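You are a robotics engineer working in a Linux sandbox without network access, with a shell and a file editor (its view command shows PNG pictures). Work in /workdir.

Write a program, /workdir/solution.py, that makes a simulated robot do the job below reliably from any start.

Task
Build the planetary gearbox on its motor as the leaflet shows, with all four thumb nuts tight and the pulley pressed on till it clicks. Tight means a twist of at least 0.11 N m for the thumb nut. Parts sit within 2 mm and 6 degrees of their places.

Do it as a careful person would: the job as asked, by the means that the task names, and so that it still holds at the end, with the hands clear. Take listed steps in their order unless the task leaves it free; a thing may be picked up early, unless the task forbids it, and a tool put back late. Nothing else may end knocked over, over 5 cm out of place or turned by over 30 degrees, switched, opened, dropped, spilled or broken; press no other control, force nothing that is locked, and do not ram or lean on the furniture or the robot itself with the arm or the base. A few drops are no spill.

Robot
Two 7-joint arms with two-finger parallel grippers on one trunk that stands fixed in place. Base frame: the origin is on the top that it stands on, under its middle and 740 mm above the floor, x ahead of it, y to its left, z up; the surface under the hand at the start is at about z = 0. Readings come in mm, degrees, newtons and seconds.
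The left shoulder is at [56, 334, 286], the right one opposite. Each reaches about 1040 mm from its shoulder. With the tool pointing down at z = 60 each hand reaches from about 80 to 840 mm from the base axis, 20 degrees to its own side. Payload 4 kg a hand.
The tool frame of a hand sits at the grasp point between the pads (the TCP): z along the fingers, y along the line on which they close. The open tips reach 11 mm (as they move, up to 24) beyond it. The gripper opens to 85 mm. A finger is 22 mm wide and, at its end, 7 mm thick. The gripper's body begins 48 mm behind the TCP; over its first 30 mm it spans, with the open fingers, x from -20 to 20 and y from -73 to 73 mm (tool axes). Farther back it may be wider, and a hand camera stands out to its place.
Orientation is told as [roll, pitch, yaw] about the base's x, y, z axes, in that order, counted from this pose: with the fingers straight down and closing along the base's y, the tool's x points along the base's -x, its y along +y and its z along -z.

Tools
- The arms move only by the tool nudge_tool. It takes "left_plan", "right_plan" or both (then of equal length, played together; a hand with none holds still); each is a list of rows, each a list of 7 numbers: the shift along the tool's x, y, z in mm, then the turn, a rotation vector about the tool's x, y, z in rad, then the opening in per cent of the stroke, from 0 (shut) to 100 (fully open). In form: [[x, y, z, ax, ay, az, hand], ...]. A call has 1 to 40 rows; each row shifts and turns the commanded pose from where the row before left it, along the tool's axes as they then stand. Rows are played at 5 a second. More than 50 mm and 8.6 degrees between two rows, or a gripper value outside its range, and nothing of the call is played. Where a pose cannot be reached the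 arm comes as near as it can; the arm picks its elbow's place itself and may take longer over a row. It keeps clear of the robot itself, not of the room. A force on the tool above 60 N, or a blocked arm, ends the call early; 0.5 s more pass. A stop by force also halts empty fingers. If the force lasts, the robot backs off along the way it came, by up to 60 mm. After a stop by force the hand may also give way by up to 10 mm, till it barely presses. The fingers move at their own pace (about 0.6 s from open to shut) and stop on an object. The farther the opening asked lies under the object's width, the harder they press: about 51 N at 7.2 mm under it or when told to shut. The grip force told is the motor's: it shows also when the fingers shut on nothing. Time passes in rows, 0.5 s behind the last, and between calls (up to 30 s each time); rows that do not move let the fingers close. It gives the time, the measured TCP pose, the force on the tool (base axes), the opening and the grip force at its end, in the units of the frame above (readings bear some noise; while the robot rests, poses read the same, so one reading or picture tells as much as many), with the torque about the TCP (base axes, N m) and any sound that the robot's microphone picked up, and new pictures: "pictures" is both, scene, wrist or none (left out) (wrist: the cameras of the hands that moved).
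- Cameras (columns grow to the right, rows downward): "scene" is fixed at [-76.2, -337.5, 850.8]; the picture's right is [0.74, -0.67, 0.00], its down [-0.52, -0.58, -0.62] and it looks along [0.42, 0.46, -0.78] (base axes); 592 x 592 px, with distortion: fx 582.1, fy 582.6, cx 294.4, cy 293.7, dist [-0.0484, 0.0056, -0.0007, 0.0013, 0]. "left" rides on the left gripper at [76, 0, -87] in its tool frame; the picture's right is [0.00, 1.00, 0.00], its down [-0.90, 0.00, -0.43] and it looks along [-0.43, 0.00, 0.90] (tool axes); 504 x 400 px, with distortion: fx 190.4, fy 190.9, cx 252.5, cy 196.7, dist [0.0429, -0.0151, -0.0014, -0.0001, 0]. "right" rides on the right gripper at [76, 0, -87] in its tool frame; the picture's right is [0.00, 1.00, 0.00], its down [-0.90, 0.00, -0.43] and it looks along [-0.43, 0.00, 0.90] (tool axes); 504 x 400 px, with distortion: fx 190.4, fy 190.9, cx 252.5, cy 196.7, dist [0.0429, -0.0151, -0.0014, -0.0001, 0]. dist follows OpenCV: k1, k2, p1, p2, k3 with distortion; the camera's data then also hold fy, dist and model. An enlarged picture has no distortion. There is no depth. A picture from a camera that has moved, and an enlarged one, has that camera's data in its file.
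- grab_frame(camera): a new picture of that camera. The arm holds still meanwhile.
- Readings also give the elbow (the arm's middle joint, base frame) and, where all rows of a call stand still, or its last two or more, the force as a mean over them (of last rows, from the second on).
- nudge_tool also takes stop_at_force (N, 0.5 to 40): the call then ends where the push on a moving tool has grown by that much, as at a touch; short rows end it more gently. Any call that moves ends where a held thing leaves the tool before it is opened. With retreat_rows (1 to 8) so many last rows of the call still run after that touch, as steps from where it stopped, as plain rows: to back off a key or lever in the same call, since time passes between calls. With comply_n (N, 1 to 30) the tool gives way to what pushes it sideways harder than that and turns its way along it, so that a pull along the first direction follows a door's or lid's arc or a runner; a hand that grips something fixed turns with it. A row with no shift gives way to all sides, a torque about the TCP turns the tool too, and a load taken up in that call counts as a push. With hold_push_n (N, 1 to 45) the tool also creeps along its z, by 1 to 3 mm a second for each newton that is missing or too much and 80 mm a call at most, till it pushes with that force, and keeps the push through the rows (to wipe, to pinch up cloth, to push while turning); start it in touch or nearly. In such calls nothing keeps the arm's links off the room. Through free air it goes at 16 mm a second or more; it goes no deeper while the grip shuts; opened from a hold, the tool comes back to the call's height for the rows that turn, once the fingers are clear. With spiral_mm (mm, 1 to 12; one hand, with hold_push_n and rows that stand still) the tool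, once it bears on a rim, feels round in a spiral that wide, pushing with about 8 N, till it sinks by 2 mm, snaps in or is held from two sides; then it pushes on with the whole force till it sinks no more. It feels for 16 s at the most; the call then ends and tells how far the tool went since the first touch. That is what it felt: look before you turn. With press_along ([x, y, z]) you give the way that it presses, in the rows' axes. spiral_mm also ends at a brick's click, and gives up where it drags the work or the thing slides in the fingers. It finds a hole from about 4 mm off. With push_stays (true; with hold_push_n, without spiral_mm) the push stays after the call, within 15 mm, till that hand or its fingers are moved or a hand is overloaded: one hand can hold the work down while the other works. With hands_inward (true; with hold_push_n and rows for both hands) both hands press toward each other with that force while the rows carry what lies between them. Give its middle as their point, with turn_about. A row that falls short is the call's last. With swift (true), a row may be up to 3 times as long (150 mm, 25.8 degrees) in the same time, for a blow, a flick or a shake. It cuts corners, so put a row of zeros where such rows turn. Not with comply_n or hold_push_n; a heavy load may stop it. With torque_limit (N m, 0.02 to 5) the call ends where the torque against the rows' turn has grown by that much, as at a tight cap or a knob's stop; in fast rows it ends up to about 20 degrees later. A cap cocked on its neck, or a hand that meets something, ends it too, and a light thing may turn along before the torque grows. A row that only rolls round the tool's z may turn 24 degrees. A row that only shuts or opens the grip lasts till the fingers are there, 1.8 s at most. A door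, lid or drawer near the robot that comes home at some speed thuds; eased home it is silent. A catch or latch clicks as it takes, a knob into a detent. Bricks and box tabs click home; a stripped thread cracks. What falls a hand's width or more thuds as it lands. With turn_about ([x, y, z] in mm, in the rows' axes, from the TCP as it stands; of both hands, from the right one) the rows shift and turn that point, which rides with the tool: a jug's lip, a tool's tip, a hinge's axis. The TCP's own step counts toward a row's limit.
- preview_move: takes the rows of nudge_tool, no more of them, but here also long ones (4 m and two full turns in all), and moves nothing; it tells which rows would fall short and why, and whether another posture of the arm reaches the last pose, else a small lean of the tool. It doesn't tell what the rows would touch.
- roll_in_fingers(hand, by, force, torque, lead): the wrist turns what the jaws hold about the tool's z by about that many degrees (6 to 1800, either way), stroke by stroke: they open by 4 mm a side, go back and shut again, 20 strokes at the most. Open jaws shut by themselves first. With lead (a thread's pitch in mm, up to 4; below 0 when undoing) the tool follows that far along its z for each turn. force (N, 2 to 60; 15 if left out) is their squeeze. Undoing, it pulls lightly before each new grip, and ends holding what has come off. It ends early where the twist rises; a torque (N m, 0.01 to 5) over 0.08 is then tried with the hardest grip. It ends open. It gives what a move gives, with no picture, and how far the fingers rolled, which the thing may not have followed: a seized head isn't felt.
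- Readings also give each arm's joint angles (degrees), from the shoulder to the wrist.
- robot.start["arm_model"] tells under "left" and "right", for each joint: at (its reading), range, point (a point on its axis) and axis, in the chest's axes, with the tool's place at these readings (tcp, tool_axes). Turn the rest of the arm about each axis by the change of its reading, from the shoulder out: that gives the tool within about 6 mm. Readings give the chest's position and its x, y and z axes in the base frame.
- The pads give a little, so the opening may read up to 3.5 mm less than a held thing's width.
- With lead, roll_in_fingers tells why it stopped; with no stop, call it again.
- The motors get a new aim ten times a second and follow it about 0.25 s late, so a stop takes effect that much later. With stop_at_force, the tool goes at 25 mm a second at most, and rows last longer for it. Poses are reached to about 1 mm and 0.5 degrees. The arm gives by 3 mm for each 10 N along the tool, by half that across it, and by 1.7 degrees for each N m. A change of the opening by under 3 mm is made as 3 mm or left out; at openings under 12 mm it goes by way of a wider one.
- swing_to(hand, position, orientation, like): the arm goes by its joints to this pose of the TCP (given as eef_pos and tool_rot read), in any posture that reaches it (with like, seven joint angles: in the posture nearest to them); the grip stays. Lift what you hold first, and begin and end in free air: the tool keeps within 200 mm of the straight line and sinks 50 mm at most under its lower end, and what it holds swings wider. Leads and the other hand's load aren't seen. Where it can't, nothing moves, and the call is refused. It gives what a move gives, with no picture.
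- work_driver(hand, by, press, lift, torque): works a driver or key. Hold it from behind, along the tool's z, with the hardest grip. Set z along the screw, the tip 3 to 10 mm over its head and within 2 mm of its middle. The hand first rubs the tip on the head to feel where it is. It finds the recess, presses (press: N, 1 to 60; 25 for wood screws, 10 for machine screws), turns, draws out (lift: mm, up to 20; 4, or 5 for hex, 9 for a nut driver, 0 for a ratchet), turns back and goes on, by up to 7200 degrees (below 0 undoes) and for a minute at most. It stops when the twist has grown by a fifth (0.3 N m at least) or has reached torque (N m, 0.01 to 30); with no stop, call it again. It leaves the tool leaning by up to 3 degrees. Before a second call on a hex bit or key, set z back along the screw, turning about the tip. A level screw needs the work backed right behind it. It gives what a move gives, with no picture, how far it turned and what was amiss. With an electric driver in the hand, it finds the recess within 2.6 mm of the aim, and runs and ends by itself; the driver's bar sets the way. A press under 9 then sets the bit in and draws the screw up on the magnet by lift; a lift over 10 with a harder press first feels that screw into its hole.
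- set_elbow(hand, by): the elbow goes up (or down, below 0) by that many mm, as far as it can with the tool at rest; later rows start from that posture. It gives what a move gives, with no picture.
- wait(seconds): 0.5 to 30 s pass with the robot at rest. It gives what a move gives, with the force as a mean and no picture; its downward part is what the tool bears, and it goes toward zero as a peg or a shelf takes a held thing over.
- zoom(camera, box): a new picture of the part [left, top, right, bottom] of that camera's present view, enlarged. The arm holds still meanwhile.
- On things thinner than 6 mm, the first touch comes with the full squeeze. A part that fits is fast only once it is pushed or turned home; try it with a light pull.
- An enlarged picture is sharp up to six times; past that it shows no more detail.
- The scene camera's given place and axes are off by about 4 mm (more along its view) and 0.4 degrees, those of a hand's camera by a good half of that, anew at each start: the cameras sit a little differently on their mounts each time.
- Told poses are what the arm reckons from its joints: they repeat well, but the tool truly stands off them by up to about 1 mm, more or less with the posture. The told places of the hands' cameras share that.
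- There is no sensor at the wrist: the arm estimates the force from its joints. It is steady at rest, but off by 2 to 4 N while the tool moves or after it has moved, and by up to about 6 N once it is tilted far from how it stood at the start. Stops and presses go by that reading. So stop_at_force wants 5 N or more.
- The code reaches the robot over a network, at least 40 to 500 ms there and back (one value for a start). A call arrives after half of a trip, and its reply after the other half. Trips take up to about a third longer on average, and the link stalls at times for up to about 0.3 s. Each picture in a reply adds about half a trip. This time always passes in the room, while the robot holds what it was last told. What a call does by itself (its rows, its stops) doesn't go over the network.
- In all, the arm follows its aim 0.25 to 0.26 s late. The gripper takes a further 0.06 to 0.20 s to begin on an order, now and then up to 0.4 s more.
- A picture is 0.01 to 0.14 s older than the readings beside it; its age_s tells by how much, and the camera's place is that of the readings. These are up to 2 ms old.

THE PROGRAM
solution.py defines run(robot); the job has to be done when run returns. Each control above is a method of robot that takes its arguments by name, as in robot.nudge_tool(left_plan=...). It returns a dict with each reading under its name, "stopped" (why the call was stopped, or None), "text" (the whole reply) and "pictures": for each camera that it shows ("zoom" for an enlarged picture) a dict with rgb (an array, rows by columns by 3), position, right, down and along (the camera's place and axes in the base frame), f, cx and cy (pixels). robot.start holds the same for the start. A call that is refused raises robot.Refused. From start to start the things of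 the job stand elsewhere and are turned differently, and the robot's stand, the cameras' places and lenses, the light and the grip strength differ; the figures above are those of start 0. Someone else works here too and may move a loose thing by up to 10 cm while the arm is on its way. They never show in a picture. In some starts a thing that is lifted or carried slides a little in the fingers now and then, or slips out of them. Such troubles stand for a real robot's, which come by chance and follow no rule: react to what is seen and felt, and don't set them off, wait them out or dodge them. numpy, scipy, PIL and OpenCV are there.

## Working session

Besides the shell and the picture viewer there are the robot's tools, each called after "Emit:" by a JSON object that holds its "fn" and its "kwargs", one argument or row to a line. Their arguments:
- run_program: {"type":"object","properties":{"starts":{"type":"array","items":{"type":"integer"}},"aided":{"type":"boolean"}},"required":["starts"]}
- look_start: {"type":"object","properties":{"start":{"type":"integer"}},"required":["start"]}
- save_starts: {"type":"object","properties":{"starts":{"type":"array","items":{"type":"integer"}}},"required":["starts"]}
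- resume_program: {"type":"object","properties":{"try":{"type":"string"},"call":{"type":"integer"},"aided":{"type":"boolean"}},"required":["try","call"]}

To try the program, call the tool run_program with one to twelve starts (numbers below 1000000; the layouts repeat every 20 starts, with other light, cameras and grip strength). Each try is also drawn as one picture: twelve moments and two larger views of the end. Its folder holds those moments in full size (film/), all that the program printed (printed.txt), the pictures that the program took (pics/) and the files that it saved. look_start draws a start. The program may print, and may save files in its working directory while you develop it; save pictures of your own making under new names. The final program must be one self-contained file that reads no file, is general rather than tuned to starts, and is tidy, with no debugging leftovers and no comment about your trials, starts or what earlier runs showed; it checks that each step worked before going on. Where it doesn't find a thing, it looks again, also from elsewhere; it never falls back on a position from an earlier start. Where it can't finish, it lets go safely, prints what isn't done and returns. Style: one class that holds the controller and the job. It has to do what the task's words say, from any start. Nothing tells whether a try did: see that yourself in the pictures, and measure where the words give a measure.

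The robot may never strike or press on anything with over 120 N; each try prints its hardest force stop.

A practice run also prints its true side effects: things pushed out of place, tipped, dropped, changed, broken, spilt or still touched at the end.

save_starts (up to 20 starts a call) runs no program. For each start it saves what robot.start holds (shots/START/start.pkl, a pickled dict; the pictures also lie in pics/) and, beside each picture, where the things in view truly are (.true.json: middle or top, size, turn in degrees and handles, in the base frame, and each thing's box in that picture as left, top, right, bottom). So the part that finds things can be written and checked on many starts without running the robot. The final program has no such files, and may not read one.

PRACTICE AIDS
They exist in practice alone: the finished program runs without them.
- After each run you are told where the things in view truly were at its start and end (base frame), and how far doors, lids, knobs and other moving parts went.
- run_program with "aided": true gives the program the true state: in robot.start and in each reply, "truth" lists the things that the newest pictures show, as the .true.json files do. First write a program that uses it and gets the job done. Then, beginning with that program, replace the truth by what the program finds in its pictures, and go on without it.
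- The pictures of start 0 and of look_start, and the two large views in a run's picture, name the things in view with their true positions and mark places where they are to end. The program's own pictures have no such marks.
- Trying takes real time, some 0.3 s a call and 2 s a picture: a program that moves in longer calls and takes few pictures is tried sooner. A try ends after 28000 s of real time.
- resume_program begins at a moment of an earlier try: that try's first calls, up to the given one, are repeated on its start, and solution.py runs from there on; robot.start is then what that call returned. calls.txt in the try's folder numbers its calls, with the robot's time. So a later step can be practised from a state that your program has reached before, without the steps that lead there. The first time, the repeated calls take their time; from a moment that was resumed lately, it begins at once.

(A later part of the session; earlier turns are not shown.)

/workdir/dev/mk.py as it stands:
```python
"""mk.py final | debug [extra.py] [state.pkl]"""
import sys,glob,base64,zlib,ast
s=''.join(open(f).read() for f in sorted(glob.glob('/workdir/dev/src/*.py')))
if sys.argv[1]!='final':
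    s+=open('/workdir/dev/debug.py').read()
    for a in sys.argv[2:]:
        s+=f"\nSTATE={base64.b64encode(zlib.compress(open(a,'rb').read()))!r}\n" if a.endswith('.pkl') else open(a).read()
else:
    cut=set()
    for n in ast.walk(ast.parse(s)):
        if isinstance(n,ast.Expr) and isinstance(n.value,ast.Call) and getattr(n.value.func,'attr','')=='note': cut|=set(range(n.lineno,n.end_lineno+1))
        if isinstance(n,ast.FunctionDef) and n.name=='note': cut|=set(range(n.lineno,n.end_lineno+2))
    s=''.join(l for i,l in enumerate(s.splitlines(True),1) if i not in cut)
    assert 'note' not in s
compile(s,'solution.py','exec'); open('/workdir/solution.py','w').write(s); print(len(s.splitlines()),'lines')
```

Emit:
{"fn": "run_program", "kwargs": {
  "starts": [26,31,32,33,34,35,37,38,39,40,47,56],
  "aided": false
}}

```text
start 26: the program ran to its end; ended at 1731 s after 570 calls; force stops 0; side effects: none; picture: runs/037_start26/film.png
truly, at the start (base frame, mm): sun gear middle [360.0, -275.0, 9.0], turned -85.0 degrees; planet carrier middle [187.0, 44.0, 14.0], turned -100.0 degrees; ring gear middle [261.0, -108.0, 9.0], turned 91.0 degrees; planet gear middle [320.0, -61.0, 9.0], turned 80.0 degrees; planet gear middle [240.0, -205.0, 9.0], turned 152.0 degrees; planet gear middle [397.0, 108.0, 9.0], turned 41.0 degrees; output plate middle [209.0, 168.0, 17.0], turned -98.0 degrees; gearbox cover middle [238.0, -402.0, 12.0], turned -40.0 degrees; output bearing middle [310.0, -315.0, 15.0], turned -90.0 degrees; thumb nut middle [432.0, -255.0, 7.0], turned -140.0 degrees; thumb nut middle [373.0, -441.0, 7.0], turned -123.0 degrees; thumb nut middle [314.0, 0.0, 7.0], turned -171.0 degrees; thumb nut middle [159.0, -269.0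, 7.0], turned 102.0 degrees; belt pulley middle [124.0, -447.0, 9.0], turned -150.0 degrees; leaflet middle [610.0, -136.0, 133.0], turned -88.0 degrees
truly, at the end (base frame, mm): sun gear middle [320.0, -190.0, 65.0], turned -56.0 degrees; planet carrier middle [320.0, -190.0, 64.0], turned 150.0 degrees; ring gear middle [320.0, -190.0, 58.0], turned 90.0 degrees; planet gear middle [336.0, -190.0, 65.0], turned 57.0 degrees; planet gear middle [312.0, -204.0, 65.0], turned 89.0 degrees; planet gear middle [312.0, -176.0, 65.0], turned -61.0 degrees; output plate middle [320.0, -190.0, 90.0], turned 30.0 degrees; gearbox cover middle [320.0, -190.0, 78.0], turned 0.0 degrees; output bearing middle [320.0, -190.0, 87.0], turned -63.0 degrees; thumb nut middle [344.0, -166.0, 96.0], turned -120.0 degrees; thumb nut middle [296.0, -166.0, 96.0], turned -136.0 degrees; thumb nut middle [296.0, -214.0, 96.0], turned 123.0 degrees; thumb nut middle [344.0, -214.0, 96.0], turned -20.0 degrees; belt pulley middle [320.0, -190.0, 100.0], turned -180.0 degrees
The gearbox is built: the nuts are tight and the pulley has clicked home.

start 31: the program ran to its end; ended at 1952 s after 647 calls; force stops 0; side effects: none; picture: runs/037_start31/film.png
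truly, at the start (base frame, mm): sun gear middle [221.0, 146.0, 9.0], turned -36.0 degrees; planet carrier middle [181.0, 24.0, 14.0], turned -106.0 degrees; ring gear middle [337.0, 290.0, 9.0], turned -98.0 degrees; planet gear middle [161.0, 353.0, 9.0], turned -17.0 degrees; planet gear middle [109.0, 216.0, 9.0], turned 19.0 degrees; planet gear middle [299.0, 363.0, 9.0], turned -89.0 degrees; output plate middle [304.0, 169.0, 17.0], turned 135.0 degrees; gearbox cover middle [338.0, -62.0, 12.0], turned -32.0 degrees; output bearing middle [260.0, -65.0, 15.0], turned -90.0 degrees; thumb nut middle [140.0, 109.0, 7.0], turned -136.0 degrees; thumb nut middle [394.0, -203.0, 7.0], turned -31.0 degrees; thumb nut middle [398.0, 59.0, 7.0], turned -53.0 degrees; thumb nut middle [378.0, 13.0, 7.0], turned -5.0 degrees; belt pulley middle [249.0, 294.0, 9.0], turned -110.0 degrees; leaflet middle [543.0, 87.0, 133.0], turned -87.0 degrees
truly, at the end (base frame, mm): sun gear middle [270.0, 60.0, 65.0], turned -21.0 degrees; planet carrier middle [270.0, 60.0, 64.0], turned -89.0 degrees; ring gear middle [270.0, 60.0, 59.0], turned 180.0 degrees; planet gear middle [286.0, 60.0, 65.0], turned 6.0 degrees; planet gear middle [262.0, 46.0, 65.0], turned 122.0 degrees; output plate middle [270.0, 60.0, 90.0], turned 150.0 degrees; gearbox cover middle [270.0, 60.0, 78.0], turned 0.0 degrees; output bearing middle [270.0, 60.0, 87.0], turned -78.0 degrees; thumb nut middle [246.0, 36.0, 96.0], turned -168.0 degrees; thumb nut middle [294.0, 36.0, 96.0], turned -51.0 degrees; thumb nut middle [246.0, 84.0, 96.0], turned -33.0 degrees; thumb nut middle [294.0, 84.0, 96.0], turned -40.0 degrees; belt pulley middle [270.0, 60.0, 100.0], turned 143.0 degrees
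The gearbox is built: the nuts are tight and the pulley has clicked home.

start 32: the program ran to its end; ended at 2133 s after 687 calls; force stops 0; side effects: none; picture: runs/037_start32/film.png
truly, at the start (base frame, mm): sun gear middle [347.0, 281.0, 9.0], turned 123.0 degrees; planet carrier middle [174.0, 266.0, 14.0], turned 2.0 degrees; ring gear middle [375.0, 73.0, 9.0], turned -103.0 degrees; planet gear middle [235.0, 224.0, 9.0], turned 71.0 degrees; planet gear middle [363.0, 152.0, 9.0], turned 123.0 degrees; planet gear middle [248.0, 98.0, 9.0], turned -143.0 degrees; output plate middle [270.0, 159.0, 17.0], turned -4.0 degrees; gearbox cover middle [71.0, -175.0, 12.0], turned 92.0 degrees; output bearing middle [260.0, -165.0, 15.0], turned -90.0 degrees; thumb nut middle [228.0, -259.0, 7.0], turned 84.0 degrees; thumb nut middle [366.0, -99.0, 7.0], turned 23.0 degrees; thumb nut middle [198.0, -84.0, 7.0], turned -33.0 degrees; thumb nut middle [319.0, -198.0, 7.0], turned 148.0 degrees; belt pulley middle [188.0, -1.0, 9.0], turned -67.0 degrees; leaflet middle [545.0, 33.0, 133.0], turned -91.0 degrees
truly, at the end (base frame, mm): sun gear middle [270.0, -40.0, 65.0], turned 97.0 degrees; planet carrier middle [270.0, -40.0, 64.0], turned 31.0 degrees; ring gear middle [270.0, -39.0, 58.0], turned 180.0 degrees; planet gear middle [262.0, -54.0, 65.0], turned -26.0 degrees; planet gear middle [262.0, -26.0, 65.0], turned 93.0 degrees; planet gear middle [286.0, -39.0, 65.0], turned -83.0 degrees; output plate middle [270.0, -39.0, 90.0], turned -89.0 degrees; gearbox cover middle [270.0, -40.0, 78.0], turned -180.0 degrees; output bearing middle [270.0, -39.0, 87.0], turned -6.0 degrees; thumb nut middle [246.0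, -16.0, 96.0], turned 119.0 degrees; thumb nut middle [294.0, -64.0, 96.0], turned 83.0 degrees; thumb nut middle [246.0, -64.0, 96.0], turned -42.0 degrees; thumb nut middle [294.0, -16.0, 96.0], turned 94.0 degrees; belt pulley middle [270.0, -39.0, 100.0], turned -109.0 degrees
The gearbox is built: the nuts are tight and the pulley has clicked home.

start 33: the program ran to its end; ended at 1696 s after 555 calls; force stops 0; side effects: none; picture: runs/037_start33/film.png
truly, at the start (base frame, mm): sun gear middle [383.0, 267.0, 9.0], turned -134.0 degrees; planet carrier middle [300.0, 252.0, 14.0], turned 168.0 degrees; ring gear middle [331.0, 118.0, 9.0], turned 85.0 degrees; planet gear middle [201.0, -10.0, 9.0], turned 106.0 degrees; planet gear middle [150.0, 122.0, 9.0], turned -64.0 degrees; planet gear middle [140.0, -23.0, 9.0], turned 9.0 degrees; output plate middle [199.0, 181.0, 17.0], turned -101.0 degrees; gearbox cover middle [165.0, -159.0, 12.0], turned 109.0 degrees; output bearing middle [310.0, -115.0, 15.0], turned -90.0 degrees; thumb nut middle [310.0, -249.0, 7.0], turned 126.0 degrees; thumb nut middle [363.0, -133.0, 7.0], turned -38.0 degrees; thumb nut middle [460.0, -146.0, 7.0], turned -133.0 degrees; thumb nut middle [251.0, -151.0, 7.0], turned -135.0 degrees; belt pulley middle [242.0, 67.0, 9.0], turned -9.0 degrees; leaflet middle [606.0, -22.0, 133.0], turned -89.0 degrees
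truly, at the end (base frame, mm): sun gear middle [320.0, 10.0, 65.0], turned -153.0 degrees; planet carrier middle [320.0, 10.0, 64.0], turned 148.0 degrees; ring gear middle [320.0, 10.0, 58.0], turned 90.0 degrees; planet gear middle [336.0, 9.0, 65.0], turned 35.0 degrees; planet gear middle [311.0, -4.0, 65.0], turned -56.0 degrees; output plate middle [320.0, 10.0, 90.0], turned -92.0 degrees; gearbox cover middle [320.0, 10.0, 78.0], turned 90.0 degrees; output bearing middle [320.0, 10.0, 87.0], turned -78.0 degrees; thumb nut middle [344.0, -14.0, 96.0], turned 30.0 degrees; thumb nut middle [344.0, 34.0, 96.0], turned 1.0 degrees; thumb nut middle [296.0, 34.0, 96.0], turned -153.0 degrees; thumb nut middle [296.0, -14.0, 96.0], turned 160.0 degrees; belt pulley middle [320.0, 10.0, 100.0], turned 1.0 degrees
The gearbox is built: the nuts are tight and the pulley has clicked home.

start 34: the program ran to its end; ended at 1754 s after 570 calls; force stops 0; side effects: none; picture: runs/037_start34/film.png
truly, at the start (base frame, mm): sun gear middle [142.0, -233.0, 9.0], turned -18.0 degrees; planet carrier middle [112.0, -108.0, 14.0], turned -117.0 degrees; ring gear middle [449.0, 206.0, 9.0], turned 131.0 degrees; planet gear middle [94.0, 26.0, 9.0], turned -46.0 degrees; planet gear middle [203.0, -108.0, 9.0], turned -179.0 degrees; planet gear middle [191.0, -12.0, 9.0], turned 15.0 degrees; output plate middle [361.0, 52.0, 17.0], turned 104.0 degrees; gearbox cover middle [360.0, -361.0, 12.0], turned 17.0 degrees; output bearing middle [260.0, -165.0, 15.0], turned -90.0 degrees; thumb nut middle [137.0, -48.0, 7.0], turned -111.0 degrees; thumb nut middle [408.0, -49.0, 7.0], turned 100.0 degrees; thumb nut middle [299.0,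 88.0, 7.0], turned -48.0 degrees; belt pulley middle [30.0, -187.0, 9.0], turned 97.0 degrees; leaflet middle [545.0, -89.0, 133.0], turned -89.0 degrees
truly, at the end (base frame, mm): sun gear middle [270.0, -40.0, 65.0], turned -16.0 degrees; planet carrier middle [270.0, -40.0, 64.0], turned -90.0 degrees; ring gear middle [270.0, -40.0, 59.0], turned 90.0 degrees; planet gear middle [285.0, -40.0, 65.0], turned 59.0 degrees; planet gear middle [262.0, -26.0, 65.0], turned -123.0 degrees; planet gear middle [262.0, -54.0, 65.0], turned -61.0 degrees; output plate middle [270.0, -40.0, 90.0], turned 29.0 degrees; gearbox cover middle [270.0, -40.0, 78.0], turned 90.0 degrees; output bearing middle [270.0, -40.0, 87.0], turned -81.0 degrees; thumb nut middle [294.0, -64.0, 96.0], turned -22.0 degrees; thumb nut middle [246.0, -64.0, 96.0], turned -41.0 degrees; thumb nut middle [294.0, -16.0, 96.0], turned 113.0 degrees; thumb nut middle [246.0, -16.0, 96.0], turned -94.0 degrees; belt pulley middle [270.0, -40.0, 100.0], turned 142.0 degrees
The gearbox is built: the nuts are tight and the pulley has clicked home.

start 35: the program ran to its end; ended at 2370 s after 931 calls; force stops 0; side effects: none; picture: runs/037_start35/film.png
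truly, at the start (base frame, mm): sun gear middle [221.0, -103.0, 9.0], turned 118.0 degrees; planet carrier middle [241.0, 103.0, 14.0], turned -96.0 degrees; ring gear middle [331.0, 102.0, 9.0], turned -63.0 degrees; planet gear middle [290.0, 230.0, 9.0], turned 131.0 degrees; planet gear middle [149.0, -110.0, 9.0], turned -166.0 degrees; planet gear middle [223.0, 11.0, 9.0], turned 125.0 degrees; output plate middle [467.0, 114.0, 17.0], turned -158.0 degrees; gearbox cover middle [162.0, -252.0, 12.0], turned 49.0 degrees; output bearing middle [310.0, -215.0, 15.0], turned -90.0 degrees; thumb nut middle [459.0, -19.0, 7.0], turned 154.0 degrees; thumb nut middle [373.0, -258.0, 7.0], turned -147.0 degrees; thumb nut middle [150.0, -69.0, 7.0], turned 115.0 degrees; thumb nut middle [409.0, -214.0, 7.0], turned -127.0 degrees; belt pulley middle [268.0, 177.0, 9.0], turned -143.0 degrees; leaflet middle [594.0, -179.0, 133.0], turned -90.0 degrees
truly, at the end (base frame, mm): sun gear middle [320.0, -90.0, 65.0], turned 151.0 degrees; planet carrier middle [320.0, -90.0, 64.0], turned -90.0 degrees; ring gear middle [320.0, -90.0, 58.0], turned 0.0 degrees; planet gear middle [312.0, -76.0, 65.0], turned -70.0 degrees; planet gear middle [312.0, -104.0, 65.0], turned 83.0 degrees; planet gear middle [336.0, -90.0, 65.0], turned -128.0 degrees; output plate middle [320.0, -90.0, 90.0], turned 151.0 degrees; gearbox cover middle [320.0, -90.0, 78.0], turned 0.0 degrees; output bearing middle [320.0, -90.0, 87.0], turned -72.0 degrees; thumb nut middle [296.0, -114.0, 96.0], turned 85.0 degrees; thumb nut middle [296.0, -66.0, 96.0], turned -50.0 degrees; thumb nut middle [344.0, -114.0, 96.0], turned 42.0 degrees; thumb nut middle [344.0, -66.0, 96.0],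 turned -120.0 degrees; belt pulley middle [320.0, -90.0, 100.0], turned -119.0 degrees
The gearbox is built: the nuts are tight and the pulley has clicked home.

start 37: the program ran to its end; ended at 1612 s after 586 calls; force stops 0; side effects: none; picture: runs/037_start37/film.png
truly, at the start (base frame, mm): sun gear middle [411.0, 281.0, 9.0], turned -80.0 degrees; planet carrier middle [251.0, 371.0, 14.0], turned -114.0 degrees; ring gear middle [362.0, 4.0, 9.0], turned -88.0 degrees; planet gear middle [318.0, 90.0, 9.0], turned -136.0 degrees; planet gear middle [158.0, 70.0, 9.0], turned -6.0 degrees; planet gear middle [368.0, 134.0, 9.0], turned -58.0 degrees; output plate middle [244.0, 128.0, 17.0], turned 170.0 degrees; gearbox cover middle [247.0, -269.0, 12.0], turned -154.0 degrees; output bearing middle [260.0, -115.0, 15.0], turned -90.0 degrees; thumb nut middle [325.0, -70.0, 7.0], turned 30.0 degrees; thumb nut middle [355.0, -223.0, 7.0], turned 122.0 degrees; thumb nut middle [72.0, -184.0, 7.0], turned 171.0 degrees; thumb nut middle [167.0, -11.0, 7.0], turned -91.0 degrees; belt pulley middle [255.0, -182.0, 9.0], turned -38.0 degrees; leaflet middle [551.0, -97.0, 133.0], turned -91.0 degrees
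truly, at the end (base frame, mm): sun gear middle [270.0, 10.0, 65.0], turned -117.0 degrees; planet carrier middle [270.0, 10.0, 64.0], turned 150.0 degrees; ring gear middle [270.0, 10.0, 59.0], turned -180.0 degrees; planet gear middle [262.0, -4.0, 65.0], turned 69.0 degrees; planet gear middle [262.0, 23.0, 65.0], turned -108.0 degrees; output plate middle [270.0, 10.0, 90.0], turned 150.0 degrees; gearbox cover middle [270.0, 10.0, 78.0], turned -180.0 degrees; output bearing middle [270.0, 10.0, 87.0], turned -77.0 degrees; thumb nut middle [246.0, -14.0, 96.0], turned -1.0 degrees; thumb nut middle [294.0, 34.0, 96.0], turned 151.0 degrees; thumb nut middle [246.0, 34.0, 96.0], turned -79.0 degrees; thumb nut middle [294.0, -14.0, 96.0], turned -42.0 degrees; belt pulley middle [270.0, 10.0, 100.0], turned -79.0 degrees
The gearbox is built: the nuts are tight and the pulley has clicked home.

start 38: the program ran to its end; ended at 1632 s after 575 calls; force stops 0; side effects: none; picture: runs/037_start38/film.png
truly, at the start (base frame, mm): sun gear middle [152.0, 216.0, 9.0], turned -150.0 degrees; planet carrier middle [236.0, 54.0, 14.0], turned 102.0 degrees; ring gear middle [225.0, 216.0, 9.0], turned -82.0 degrees; planet gear middle [369.0, 142.0, 9.0], turned 32.0 degrees; planet gear middle [408.0, 227.0, 9.0], turned 95.0 degrees; planet gear middle [376.0, 185.0, 9.0], turned -25.0 degrees; output plate middle [97.0, 82.0, 17.0], turned 124.0 degrees; gearbox cover middle [342.0, -192.0, 12.0], turned 87.0 degrees; output bearing middle [260.0, -165.0, 15.0], turned -90.0 degrees; thumb nut middle [348.0, -77.0, 7.0], turned -155.0 degrees; thumb nut middle [341.0, 32.0, 7.0], turned -90.0 degrees; thumb nut middle [59.0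, -243.0, 7.0], turned 8.0 degrees; thumb nut middle [82.0, -191.0, 7.0], turned -35.0 degrees; belt pulley middle [137.0, -39.0, 9.0], turned 11.0 degrees; leaflet middle [559.0, -40.0, 133.0], turned -90.0 degrees
truly, at the end (base frame, mm): planet carrier middle [270.0, -40.0, 64.0], turned 150.0 degrees; ring gear middle [270.0, -40.0, 59.0], turned 180.0 degrees; planet gear middle [286.0, -40.0, 65.0], turned 69.0 degrees; planet gear middle [262.0, -53.0, 65.0], turned -22.0 degrees; planet gear middle [262.0, -26.0, 65.0], turned -51.0 degrees; gearbox cover middle [270.0, -40.0, 78.0], turned 180.0 degrees; output bearing middle [270.0, -39.0, 87.0], turned -86.0 degrees; thumb nut middle [294.0, -16.0, 96.0], turned 140.0 degrees; thumb nut middle [246.0, -64.0, 96.0], turned -113.0 degrees; thumb nut middle [246.0, -16.0, 96.0], turned 9.0 degrees; thumb nut middle [294.0, -64.0, 96.0], turned 116.0 degrees; belt pulley middle [270.0, -39.0, 100.0], turned -39.0 degrees
The gearbox is built: the nuts are tight and the pulley has clicked home.

start 39: the program ran to its end; ended at 1558 s after 517 calls; force stops 0; side effects: none; picture: runs/037_start39/film.png
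truly, at the start (base frame, mm): sun gear middle [368.0, -77.0, 9.0], turned -102.0 degrees; planet carrier middle [185.0, 19.0, 14.0], turned -179.0 degrees; ring gear middle [406.0, 45.0, 9.0], turned 173.0 degrees; planet gear middle [318.0, 310.0, 9.0], turned 178.0 degrees; planet gear middle [165.0, -134.0, 9.0], turned 19.0 degrees; planet gear middle [470.0, 215.0, 9.0], turned -145.0 degrees; output plate middle [395.0, 210.0, 17.0], turned 122.0 degrees; gearbox cover middle [297.0, -331.0, 12.0], turned -10.0 degrees; output bearing middle [310.0, -115.0, 15.0], turned -90.0 degrees; thumb nut middle [283.0, -214.0, 7.0], turned 21.0 degrees; thumb nut middle [211.0, -169.0, 7.0], turned 100.0 degrees; thumb nut middle [406.0, -238.0, 7.0], turned 99.0 degrees; thumb nut middle [242.0, -46.0, 7.0], turned 19.0 degrees; belt pulley middle [312.0, 109.0, 9.0], turned -23.0 degrees; leaflet middle [608.0, -14.0, 133.0], turned -91.0 degrees
truly, at the end (base frame, mm): sun gear middle [320.0, 10.0, 65.0], turned -124.0 degrees; planet carrier middle [320.0, 10.0, 64.0], turned 149.0 degrees; ring gear middle [320.0, 10.0, 59.0], turned -90.0 degrees; planet gear middle [312.0, -4.0, 65.0], turned 49.0 degrees; planet gear middle [336.0, 10.0, 65.0], turned 73.0 degrees; planet gear middle [312.0, 24.0, 65.0], turned 138.0 degrees; output plate middle [320.0, 10.0, 90.0], turned 29.0 degrees; gearbox cover middle [320.0, 10.0, 78.0], turned 0.0 degrees; output bearing middle [320.0, 10.0, 87.0], turned -77.0 degrees; thumb nut middle [296.0, 34.0, 96.0], turned -91.0 degrees; thumb nut middle [296.0, -14.0, 96.0], turned -46.0 degrees; thumb nut middle [344.0, 34.0, 96.0], turned 127.0 degrees; thumb nut middle [344.0, -14.0, 96.0], turned 69.0 degrees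; belt pulley middle [320.0, 10.0, 100.0], turned -64.0 degrees
The gearbox is built: the nuts are tight and the pulley has clicked home.

start 40: the program ran to its end; ended at 1786 s after 583 calls; force stops 0; side effects: none; picture: runs/037_start40/film.png
truly, at the start (base frame, mm): sun gear middle [308.0, 227.0, 9.0], turned -111.0 degrees; planet carrier middle [219.0, 263.0, 14.0], turned 12.0 degrees; ring gear middle [185.0, 27.0, 9.0], turned -80.0 degrees; planet gear middle [299.0, 356.0, 9.0], turned 60.0 degrees; planet gear middle [157.0, 220.0, 9.0], turned -6.0 degrees; planet gear middle [140.0, 106.0, 9.0], turned 160.0 degrees; output plate middle [384.0, 122.0, 17.0], turned 25.0 degrees; gearbox cover middle [448.0, 14.0, 12.0], turned -66.0 degrees; output bearing middle [310.0, -65.0, 15.0], turned -90.0 degrees; thumb nut middle [363.0, -43.0, 7.0], turned 51.0 degrees; thumb nut middle [442.0, -112.0, 7.0], turned 33.0 degrees; thumb nut middle [144.0, -154.0, 7.0], turned 62.0 degrees; thumb nut middle [291.0, -254.0, 7.0], turned -21.0 degrees; belt pulley middle [337.0, -160.0, 9.0], turned -161.0 degrees; leaflet middle [616.0, 22.0, 133.0], turned -90.0 degrees
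truly, at the end (base frame, mm): sun gear middle [320.0, 60.0, 65.0], turned -72.0 degrees; ring gear middle [320.0, 60.0, 59.0], turned -90.0 degrees; planet gear middle [312.0, 46.0, 65.0], turned -79.0 degrees; output plate middle [320.0, 60.0, 90.0], turned -90.0 degrees; gearbox cover middle [320.0, 60.0, 78.0], turned -90.0 degrees; output bearing middle [320.0, 60.0, 87.0], turned -81.0 degrees; thumb nut middle [296.0, 36.0, 96.0], turned -19.0 degrees; thumb nut middle [344.0, 84.0, 96.0], turned 53.0 degrees; thumb nut middle [344.0, 36.0, 96.0], turned 143.0 degrees; thumb nut middle [296.0, 84.0, 96.0], turned 30.0 degrees; belt pulley middle [320.0, 60.0, 100.0], turned 169.0 degrees
The gearbox is built: the nuts are tight and the pulley has clicked home.

start 47: the program ran to its end; ended at 1536 s after 508 calls; force stops 1, the hardest at 67 N; side effects: none; picture: runs/037_start47/film.png
truly, at the start (base frame, mm): sun gear middle [483.0, -18.0, 9.0], turned 169.0 degrees; planet carrier middle [409.0, 48.0, 14.0], turned 142.0 degrees; ring gear middle [231.0, 168.0, 9.0], turned -101.0 degrees; planet gear middle [187.0, -149.0, 9.0], turned -61.0 degrees; planet gear middle [296.0, 40.0, 9.0], turned 66.0 degrees; planet gear middle [476.0, 162.0, 9.0], turned -4.0 degrees; output plate middle [215.0, 28.0, 17.0], turned 145.0 degrees; gearbox cover middle [160.0, -274.0, 12.0], turned 116.0 degrees; output bearing middle [310.0, -165.0, 15.0], turned -90.0 degrees; thumb nut middle [245.0, -145.0, 7.0], turned -101.0 degrees; thumb nut middle [245.0, -63.0, 7.0], turned 134.0 degrees; thumb nut middle [357.0, -218.0, 7.0], turned -3.0 degrees; thumb nut middle [455.0, -111.0, 7.0], turned 142.0 degrees; belt pulley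 middle [370.0, -346.0, 9.0], turned -119.0 degrees; leaflet middle [616.0, 0.0, 133.0], turned -90.0 degrees; spacer middle [430.0, -610.0, 9.0], turned -90.0 degrees
truly, at the end (base frame, mm): sun gear middle [320.0, -40.0, 65.0], turned 151.0 degrees; planet carrier middle [320.0, -40.0, 64.0], turned 150.0 degrees; ring gear middle [320.0, -40.0, 59.0], turned 0.0 degrees; planet gear middle [312.0, -26.0, 65.0], turned -98.0 degrees; planet gear middle [336.0, -40.0, 65.0], turned -38.0 degrees; planet gear middle [312.0, -54.0, 65.0], turned -69.0 degrees; output plate middle [320.0, -40.0, 90.0], turned 150.0 degrees; gearbox cover middle [320.0, -40.0, 78.0], turned 0.0 degrees; output bearing middle [320.0, -40.0, 87.0], turned -75.0 degrees; thumb nut middle [296.0, -16.0, 96.0], turned -110.0 degrees; thumb nut middle [344.0, -64.0, 96.0], turned -146.0 degrees; thumb nut middle [344.0, -16.0, 96.0], turned -5.0 degrees; thumb nut middle [296.0, -64.0, 96.0], turned 136.0 degrees; belt pulley middle [320.0, -40.0, 100.0], turned -24.0 degrees
The gearbox is built: the nuts are tight and the pulley has clicked home.

start 56: the program ran to its end; ended at 1887 s after 563 calls; force stops 0; side effects: none; picture: runs/037_start56/film.png
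truly, at the start (base frame, mm): sun gear middle [123.0, -132.0, 9.0], turned 74.0 degrees; planet carrier middle [407.0, 286.0, 14.0], turned 171.0 degrees; ring gear middle [221.0, 409.0, 9.0], turned 52.0 degrees; planet gear middle [209.0, -25.0, 9.0], turned 111.0 degrees; planet gear middle [108.0, 179.0, 9.0], turned -156.0 degrees; planet gear middle [432.0, 102.0, 9.0], turned 29.0 degrees; output plate middle [301.0, 227.0, 17.0], turned 137.0 degrees; gearbox cover middle [348.0, 16.0, 12.0], turned 77.0 degrees; output bearing middle [138.0, -18.0, 15.0], turned -135.0 degrees; thumb nut middle [288.0, -87.0, 7.0], turned 36.0 degrees; thumb nut middle [86.0, -198.0, 7.0], turned 68.0 degrees; thumb nut middle [195.0, 281.0, 7.0], turned -16.0 degrees; thumb nut middle [226.0, -144.0, 7.0], turned -74.0 degrees; belt pulley middle [15.0, -169.0, 9.0], turned 77.0 degrees; leaflet middle [437.0, -141.0, 133.0], turned -135.0 degrees
truly, at the end (base frame, mm): sun gear middle [233.0, 63.0, 65.0], turned 173.0 degrees; planet carrier middle [233.0, 63.0, 64.0], turned 104.0 degrees; ring gear middle [233.0, 63.0, 58.0], turned 45.0 degrees; planet gear middle [218.0, 60.0, 65.0], turned 46.0 degrees; planet gear middle [244.0, 52.0, 65.0], turned 105.0 degrees; planet gear middle [238.0, 79.0, 65.0], turned 49.0 degrees; output plate middle [233.0, 63.0, 90.0], turned -136.0 degrees; gearbox cover middle [233.0, 64.0, 78.0], turned 135.0 degrees; output bearing middle [233.0, 63.0, 87.0], turned -68.0 degrees; thumb nut middle [199.0, 64.0, 96.0], turned 71.0 degrees; thumb nut middle [233.0, 98.0, 96.0], turned -150.0 degrees; thumb nut middle [233.0, 30.0, 96.0], turned -93.0 degrees; thumb nut middle [267.0, 64.0, 96.0], turned -142.0 degrees; belt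 pulley middle [233.0, 63.0, 100.0], turned 157.0 degrees
The gearbox is built: the nuts are tight and the pulley has clicked home.
```

```bash
cd /workdir/runs; ls 037_start47 037_start47/film | head -40; ls 037_start47/pics | wc -l; head -c 900 037_start47/calls.txt; echo; grep -n -i 'force\b.*N\|60 N\|67' 037_start47/calls.txt | head -5 | cut -c1-300; tail -22 037_start47/calls.txt | cut -c1-220
```

```text
037_start47:
calls.txt
film
film.png
pics
printed.txt
solution.py

037_start47/film:
00_0s.png
01_55s.png
02_100s.png
03_146s.png
04_210s.png
05_300s.png
06_372s.png
07_512s.png
08_796s.png
09_1115s.png
10_1340s.png
11_1536s.png
208
1 1.4 s nudge_tool
2 2.7 s nudge_tool
3 10.5 s swing_to
4 12.1 s swing_to
5 20.2 s swing_to
6 21.9 s swing_to
7 23.6 s swing_to
8 25.6 s swing_to
9 25.8 s zoom
10 26.0 s zoom
11 26.3 s zoom
12 26.5 s zoom
13 29.0 s swing_to
14 30.7 s swing_to
15 32.4 s swing_to
16 34.4 s swing_to
17 34.6 s zoom
18 34.8 s zoom
19 35.0 s zoom
20 35.3 s zoom
21 44.3 s swing_to
22 46.0 s swing_to
23 47.6 s swing_to
24 55.1 s swing_to
25 55.3 s zoom
26 60.5 s swing_to
27 61.6 s nudge_tool
28 61.8 s zoom
29 62.9 s nudge_tool
30 68.4 s swing_to
31 68.5 s zoom
32 73.8 s swing_to
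33 74.8 s nudge_tool
34 75.0 s zoom
35 76.5 s nudge_tool
36 83.9 s swing_to
37 85.6 s swing_to
38 87.3 s swing_to
39 94.7 s swing_to
40 94.8 s zoom
41 100.1 s swing_to
42 101.1 s nudge_tool
43 101.3 s zoom
44 102.5 s nudge_tool
45 107.9 s swing_to
46 108.1 s zoom
47 113.3 s swing_to
48 114.4 s nudge_tool
49 114.6 s zoom
50 116.2 s nudge_
67:67 142.2 s nudge_tool
83:83 167.5 s nudge_tool
84:84 167.7 s zoom
167:167 291.5 s swing_to
219:219 367.5 s nudge_tool
487 1503.4 s zoom
488 1504.7 s nudge_tool
489 1506.7 s nudge_tool
490 1507.6 s nudge_tool
491 1509.5 s nudge_tool
492 1510.8 s nudge_tool
493 1512.9 s nudge_tool
494 1514.3 s nudge_tool
495 1514.5 s zoom
496 1516.2 s nudge_tool
497 1517.3 s nudge_tool
498 1518.9 s nudge_tool
499 1520.2 s nudge_tool
500 1522.6 s nudge_tool
501 1525.1 s nudge_tool
502 1527.0 s nudge_tool
503 1528.7 s nudge_tool
504 1528.8 s zoom
505 1530.1 s nudge_tool
506 1531.2 s nudge_tool
507 1534.1 s swing_to
508 1535.8 s swing_to
```

View /workdir/runs/037_start47/film.png

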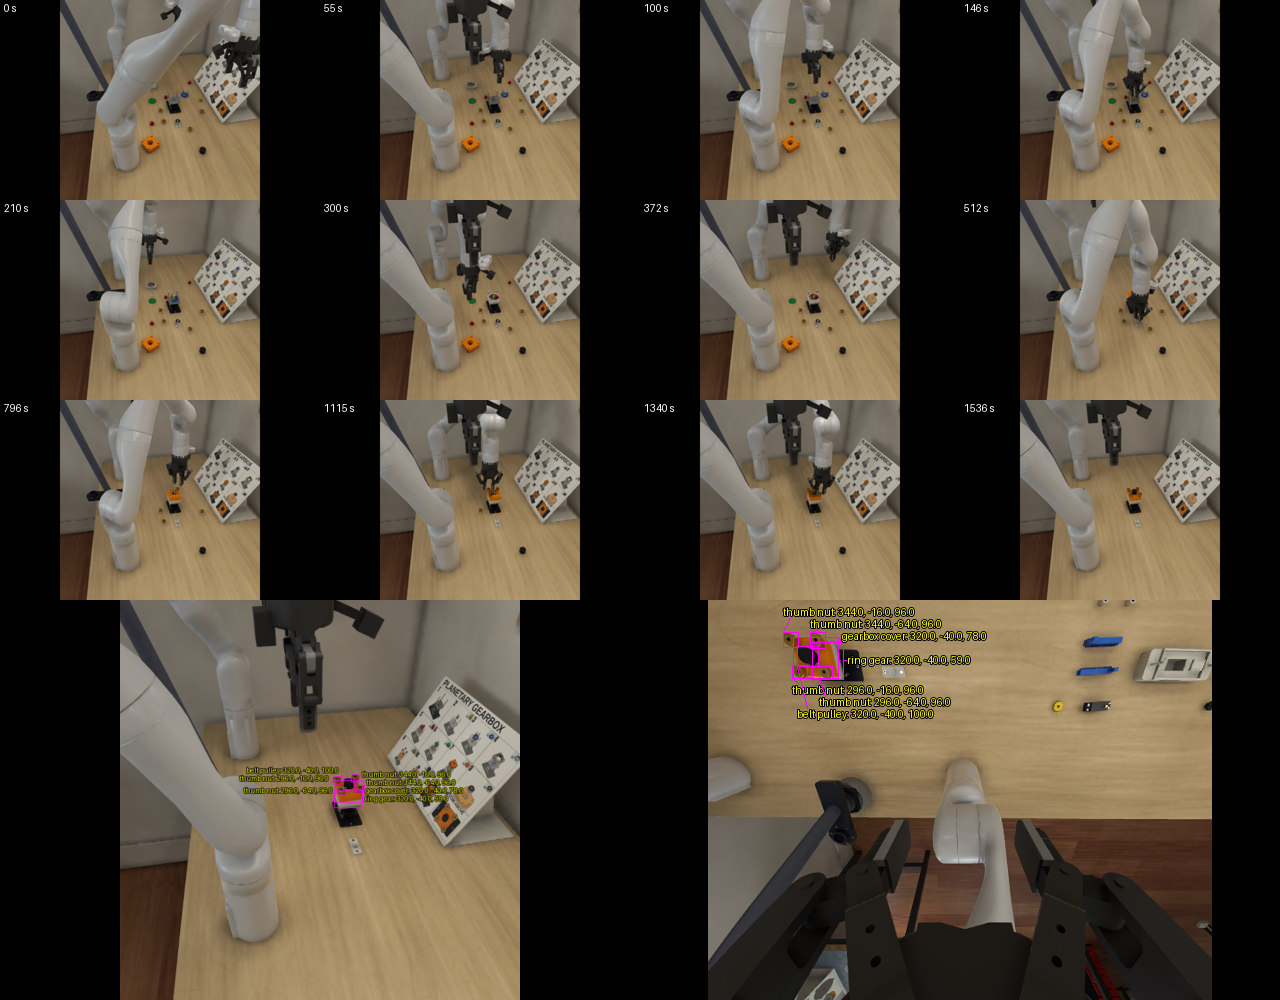

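```bash
cd /workdir/runs; for s in 47 39 35 32 31; do echo "== $s"; awk '{c=substr($4,1,1); if($4=="zoom")c="Z"; if($4=="nudge_tool")c="."; printf "%s",c; if(NR%100==0) printf "|\n"}' 037_start$s/calls.txt; echo; done; ls 037_start35/pics | head -8; cat 037_start47/printed.txt; cat /workdir/dev/mont.py
```

```text
== 47
..ssssssZZZZssssZZZZssssZs.Z.sZs.Z.ssssZs.Z.sZs.Z.s.Z..Z....Z.s..Z.....Z.s.Z..Z....Z.s..Z...........|
............Z.s.Z..Z....Z.s..Z.....ZZZ.s.Z..Z....Z.s..Z.......ZZZ.ssss.Z..Z....Z.s..Z...........ZZ..|
.......ZZZ.s.Z..Z....Z.s..Z.......ZZZ.s.Z..Z....Z.s..Z......Z.ssss.Z..Z....Z.s.....s.Z..Z....Z.s..Z.|
....Z.s.Z..Z....Z.s..Z.....Z...............Z.s.Z..Z....Z.s..Z..rrr.s.r.s.r..Z.s.Z..Z....Z.s..Z..rrr.|
s.r..Z.ssss.Z..Z....Z.s..Z..rrr.s.r..Z.s.Z..Z....Z.s..Z..rrr.s.r..Z.ssss.Z..Z....Z.s..Z.......Z.....|
...Z..ss
== 39
..ssssssZZZZssssZZZZssssZs.Z.sZs.Z.ssssZs.Z.sZs.Z.s.Z..Z....Z.s..Z.....Z.s.Z..Z....Z.s..Z...........|
............Z.s.Z..Z..Zs.Z.s.Z.s.Z.s.Z..Z....Z.s..Z.....ZZZ.ssss.Z..Z....Z.s..Z.......ZZZ.s.Z..Z....|
Z.s..Z.......ZZZ.s.Z..Z....Z.s..Z.......ZZZ.s.Z..Z....Z.s..Z......Z.ssss.Z..Z....Z.s.....s.Z..Z....Z|
.s..Z.....Z.s.Z..Z....Z.s..Z.....Z.............Z.s.Z..Z....Z.s..Z..rrr.s.r..Z.ssss.Z..Z....Z.s..Z..r|
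rr.s.r.s.r.s.r..Z.s.Z..Z....Z.s..Z..rrr.s.r..Z.s.Z..Z....Z.s..Z..rrr.s.r..Z.ssss.Z..Z....Z.s..Z.....|
..Z.........Z..ss
== 35
..ssssssZZZZssssZZZZssssZs.Z.sZs.Z.ssssZs.Z.sZs.Z.s.Z..Z....Z.s..Z.....Z.s.Z..Z....Z.s..Z...........|
............Z.s.Z..Z....Z.s.s.Z.s.Z.s.ZZ.sZZZZssssZZZZs.Z.s.Z.s.Z.s.Z.s.Z.s.Z.s.Z..Z....Z.s..Z.....Z|
ZZ.s.Z..Z....Z.s..Z.........ZZZ.s.Z..Z..Zs.Z.s.Z.s.Z.ssss.Z..Z....Z.s..Z.......ZZZ.ssss.Z..Z....Z.s.|
.Z.......ZZZ.s.Z..Z....Z.s..Z......Z.ssss.Z..Z....Z.s.....s.Z..Z....Z.s..Z.....Z.s.Z..Z....Z.s..Z...|
..Z............Z.s.Z..Z....Z.s..Z..rrr.s.r..Z.s.Z..Z....Z...Zs.Z.s.Z.s.Z.s.Z..Z....Z.s......Zs.Z.s.Z|
.s.Z.s.Z.s.Z.s.Z.sZZZZssssZZZZs.Z.s.Z.s.Z.s.Z..Z....Z.s......Zs.Z.s.Z.s.Z.s.Z..Z....Z.s..Z..rrr.s.r.|
s.r..Z.s.Z..Z....Z.s..Z...................s......Zs.Z.s.Z.s.Z.s.Z..Z....Z.s..Z..rrr.s.r.s.r.s.r..Z.s|
.Z..Z....Z.s..Z...................s.ZsZZZZssssZZZZs.Z.s.Z.s.Z.s.Z..Z....Z.s......Zs.Z.s.Z.s.Z.s.Z.s.|
Z.s.Z.sZZZZssssZZZZs.Z.s.Z.s.Z.ssss.Z..Z....Z.s......Zs.Z.s.Z.s.Z.s.Z..Z....Z.s..Z..rrr.s.r..Z.s.Z..|
Z....Z.s..Z.....Z.........Z..ss
== 32
..ssssssZZZZssssZZZZssssZs.Z.sZs.Z.ssssZs.Z.sZs.Z.ssss.Z..Z....Z.s..Z.....Z.s.Z..Z....Z.s.....s.Z..Z|
....Z.s..Z.......................Z.s.Z..Z....Z.s..Z.....ZZZ.s.Z..Z....Z.s..Z.........ZZZ.s.Z..Z....Z|
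.s..Z.......ZZZ.s.Z..Z....Z.s.....s.Z..Z....Z.s..Z.......ZZZ.s.Z..Z....Z.s..Z...................s...|
...Zs.Z.s.Z.s.Z.s.Z.s.Z..Z....Z.s..Z......Z.s.Z..Z....Z.s..Z.....Z.s.Z..Z....Z.s...Z.s.Z.s.Z.s.Z..Z.|
...Z.s..Z.....Z.............Z.s.Z..Z....Z...Zs.Z.s.Z.s.Z.s.Z..Z....Z.s..Z..rrr.s.r.s.r..Z.s.Z..Z....|
Z.s..Z..rrr.s.r.s.r.s.r..Z.ssss.Z..Z....Z.s.....s.Z..Z....Z.s..Z..rrr.s.r.s.r..Z.s.Z..Z....Z.s..Z..r|
rr.s.r..Z.s.Z..Z....Z.s.ZsZZZZssssZZZZs.Z.s.Z.s.Z.s.Z..Z....Z.s..Z.......Z........Z..ss
== 31
..ssssssZZZZssssZZZZssssZs.Z.sZs.Z.ssssZs.Z.sZs.Z.s.Z..Z....Z.s..Z.....Z.s.Z..Z....Z.s..Z...........|
............Z.ssss.Z..Z....Z.s..Z.....ZZZ.s.Z..Z..Zs.Z.s.Z.s.Z.s.Z..Z....Z.s.....s.Z..Z....Z.s..Z...|
....ZZZ.s.Z..Z....Z.s.....s.Z..Z....Z.s..Z.................ZZZ.s.Z..Z....Z.s..Z.......ZZZ.s.Z..Z....|
Z.s..Z......Z.s.Z..Z....Z.s..Z.....Z.s.Z..Z....Z.s..Z.....Z.............Z.ssss.Z..Z....Z.s.s.Z.s.Z.s|
.ZZ.sZZZZssssZZZZs.Z.s.Z.s.Z.s.Z..Z....Z.s......Zs.Z.s.Z.s.Z.s.Z..Z....Z.s..Z..rrr.s.r.s.r..Z.ssss.Z|
..Z....Z.s..Z..rrr.s.r.s.r..Z.s.Z..Z....Z.s..Z..rrr.s.r..Z.s.Z..Z....Z.s..Z..rrr.s.r..Z.ssss.Z..Z...|
.Z.s.....s.Z..Z....Z.s..Z.......Z.........Z..ss
000_left.json
000_left.png
000_right.json
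000_right.png
000_scene.json
000_scene.png
012_zoom.json
012_zoom.png
The gearbox is built: the nuts are tight and the pulley has clicked home.
import sys, cv2, numpy as np
def mont(files, out, cols, scale=1.0):
    ims=[cv2.imread(f) if isinstance(f,str) else f for f in files]
    ims=[cv2.resize(i,None,fx=scale,fy=scale,interpolation=cv2.INTER_AREA if scale<1 else cv2.INTER_CUBIC) for i in ims]
    h=max(i.shape[0] for i in ims); w=max(i.shape[1] for i in ims)
    rows=(len(ims)+cols-1)//cols
    M=np.zeros((rows*h,cols*w,3),np.uint8)
    for k,i in enumerate(ims):
        M[k//cols*h:k//cols*h+i.shape[0],k%cols*w:k%cols*w+i.shape[1]]=i
    cv2.imwrite(out,M)
if __name__=='__main__':
    mont(sys.argv[4:],sys.argv[1],int(sys.argv[2]),float(sys.argv[3]))
```

View /workdir/runs/037_start35/film.png

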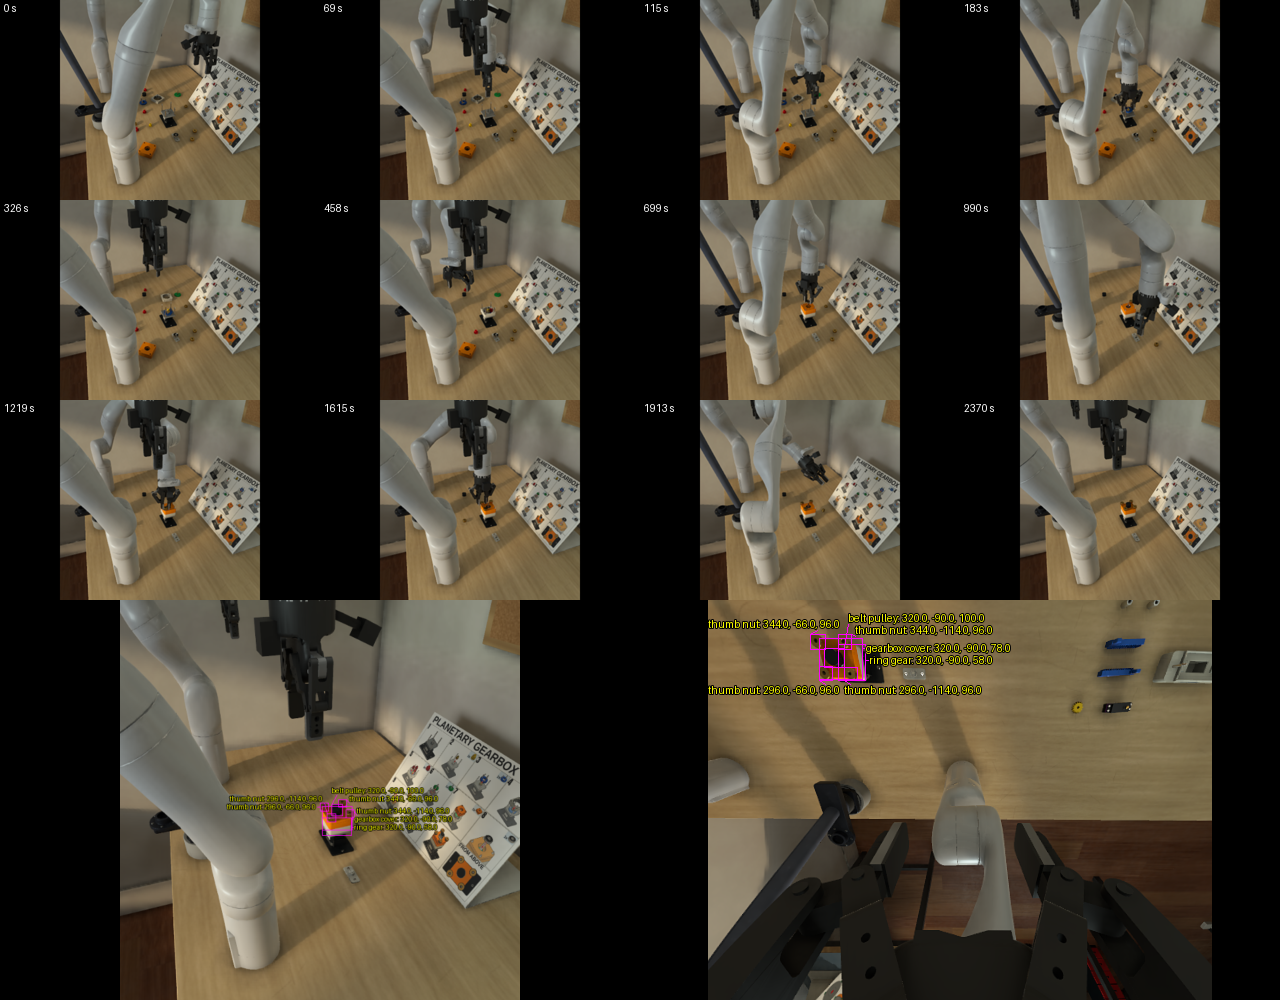

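```bash
cd /workdir/dev; cp ../solution.py final_037.py; cp -r src src_037; python mk.py debug; cat sum.sh
```

```text
1685 lines
#!/bin/bash
# short summary of a run's logs
for d in /workdir/runs/$1_start*; do echo -n "${d##*start}: "; grep -v '^      #' $d/log.txt | awk '
/== state/{printf " %s", substr($4,1,4) "@" $3} /^   lower/{printf " %.0f%s", $5, ($NF=="stopped"?"s":"")}
/^inspect/{s=substr($0,index($0,"[")+1); gsub(/\]/," ",s); split(s,a," "); printf "(%.1f/%.2f)", a[3], a[6]}
/^plan/{printf ($0 ~ /direct=False/ ? "T" : "")} /^LOST/{printf " LOST"} /^   roll/{printf " r%d", $2} /^   press/{if(p!=NR-1)printf " P"; p=NR} /^examine/{printf " X"} /Error/{printf " %s", $0}
END{print ""}'; done
```

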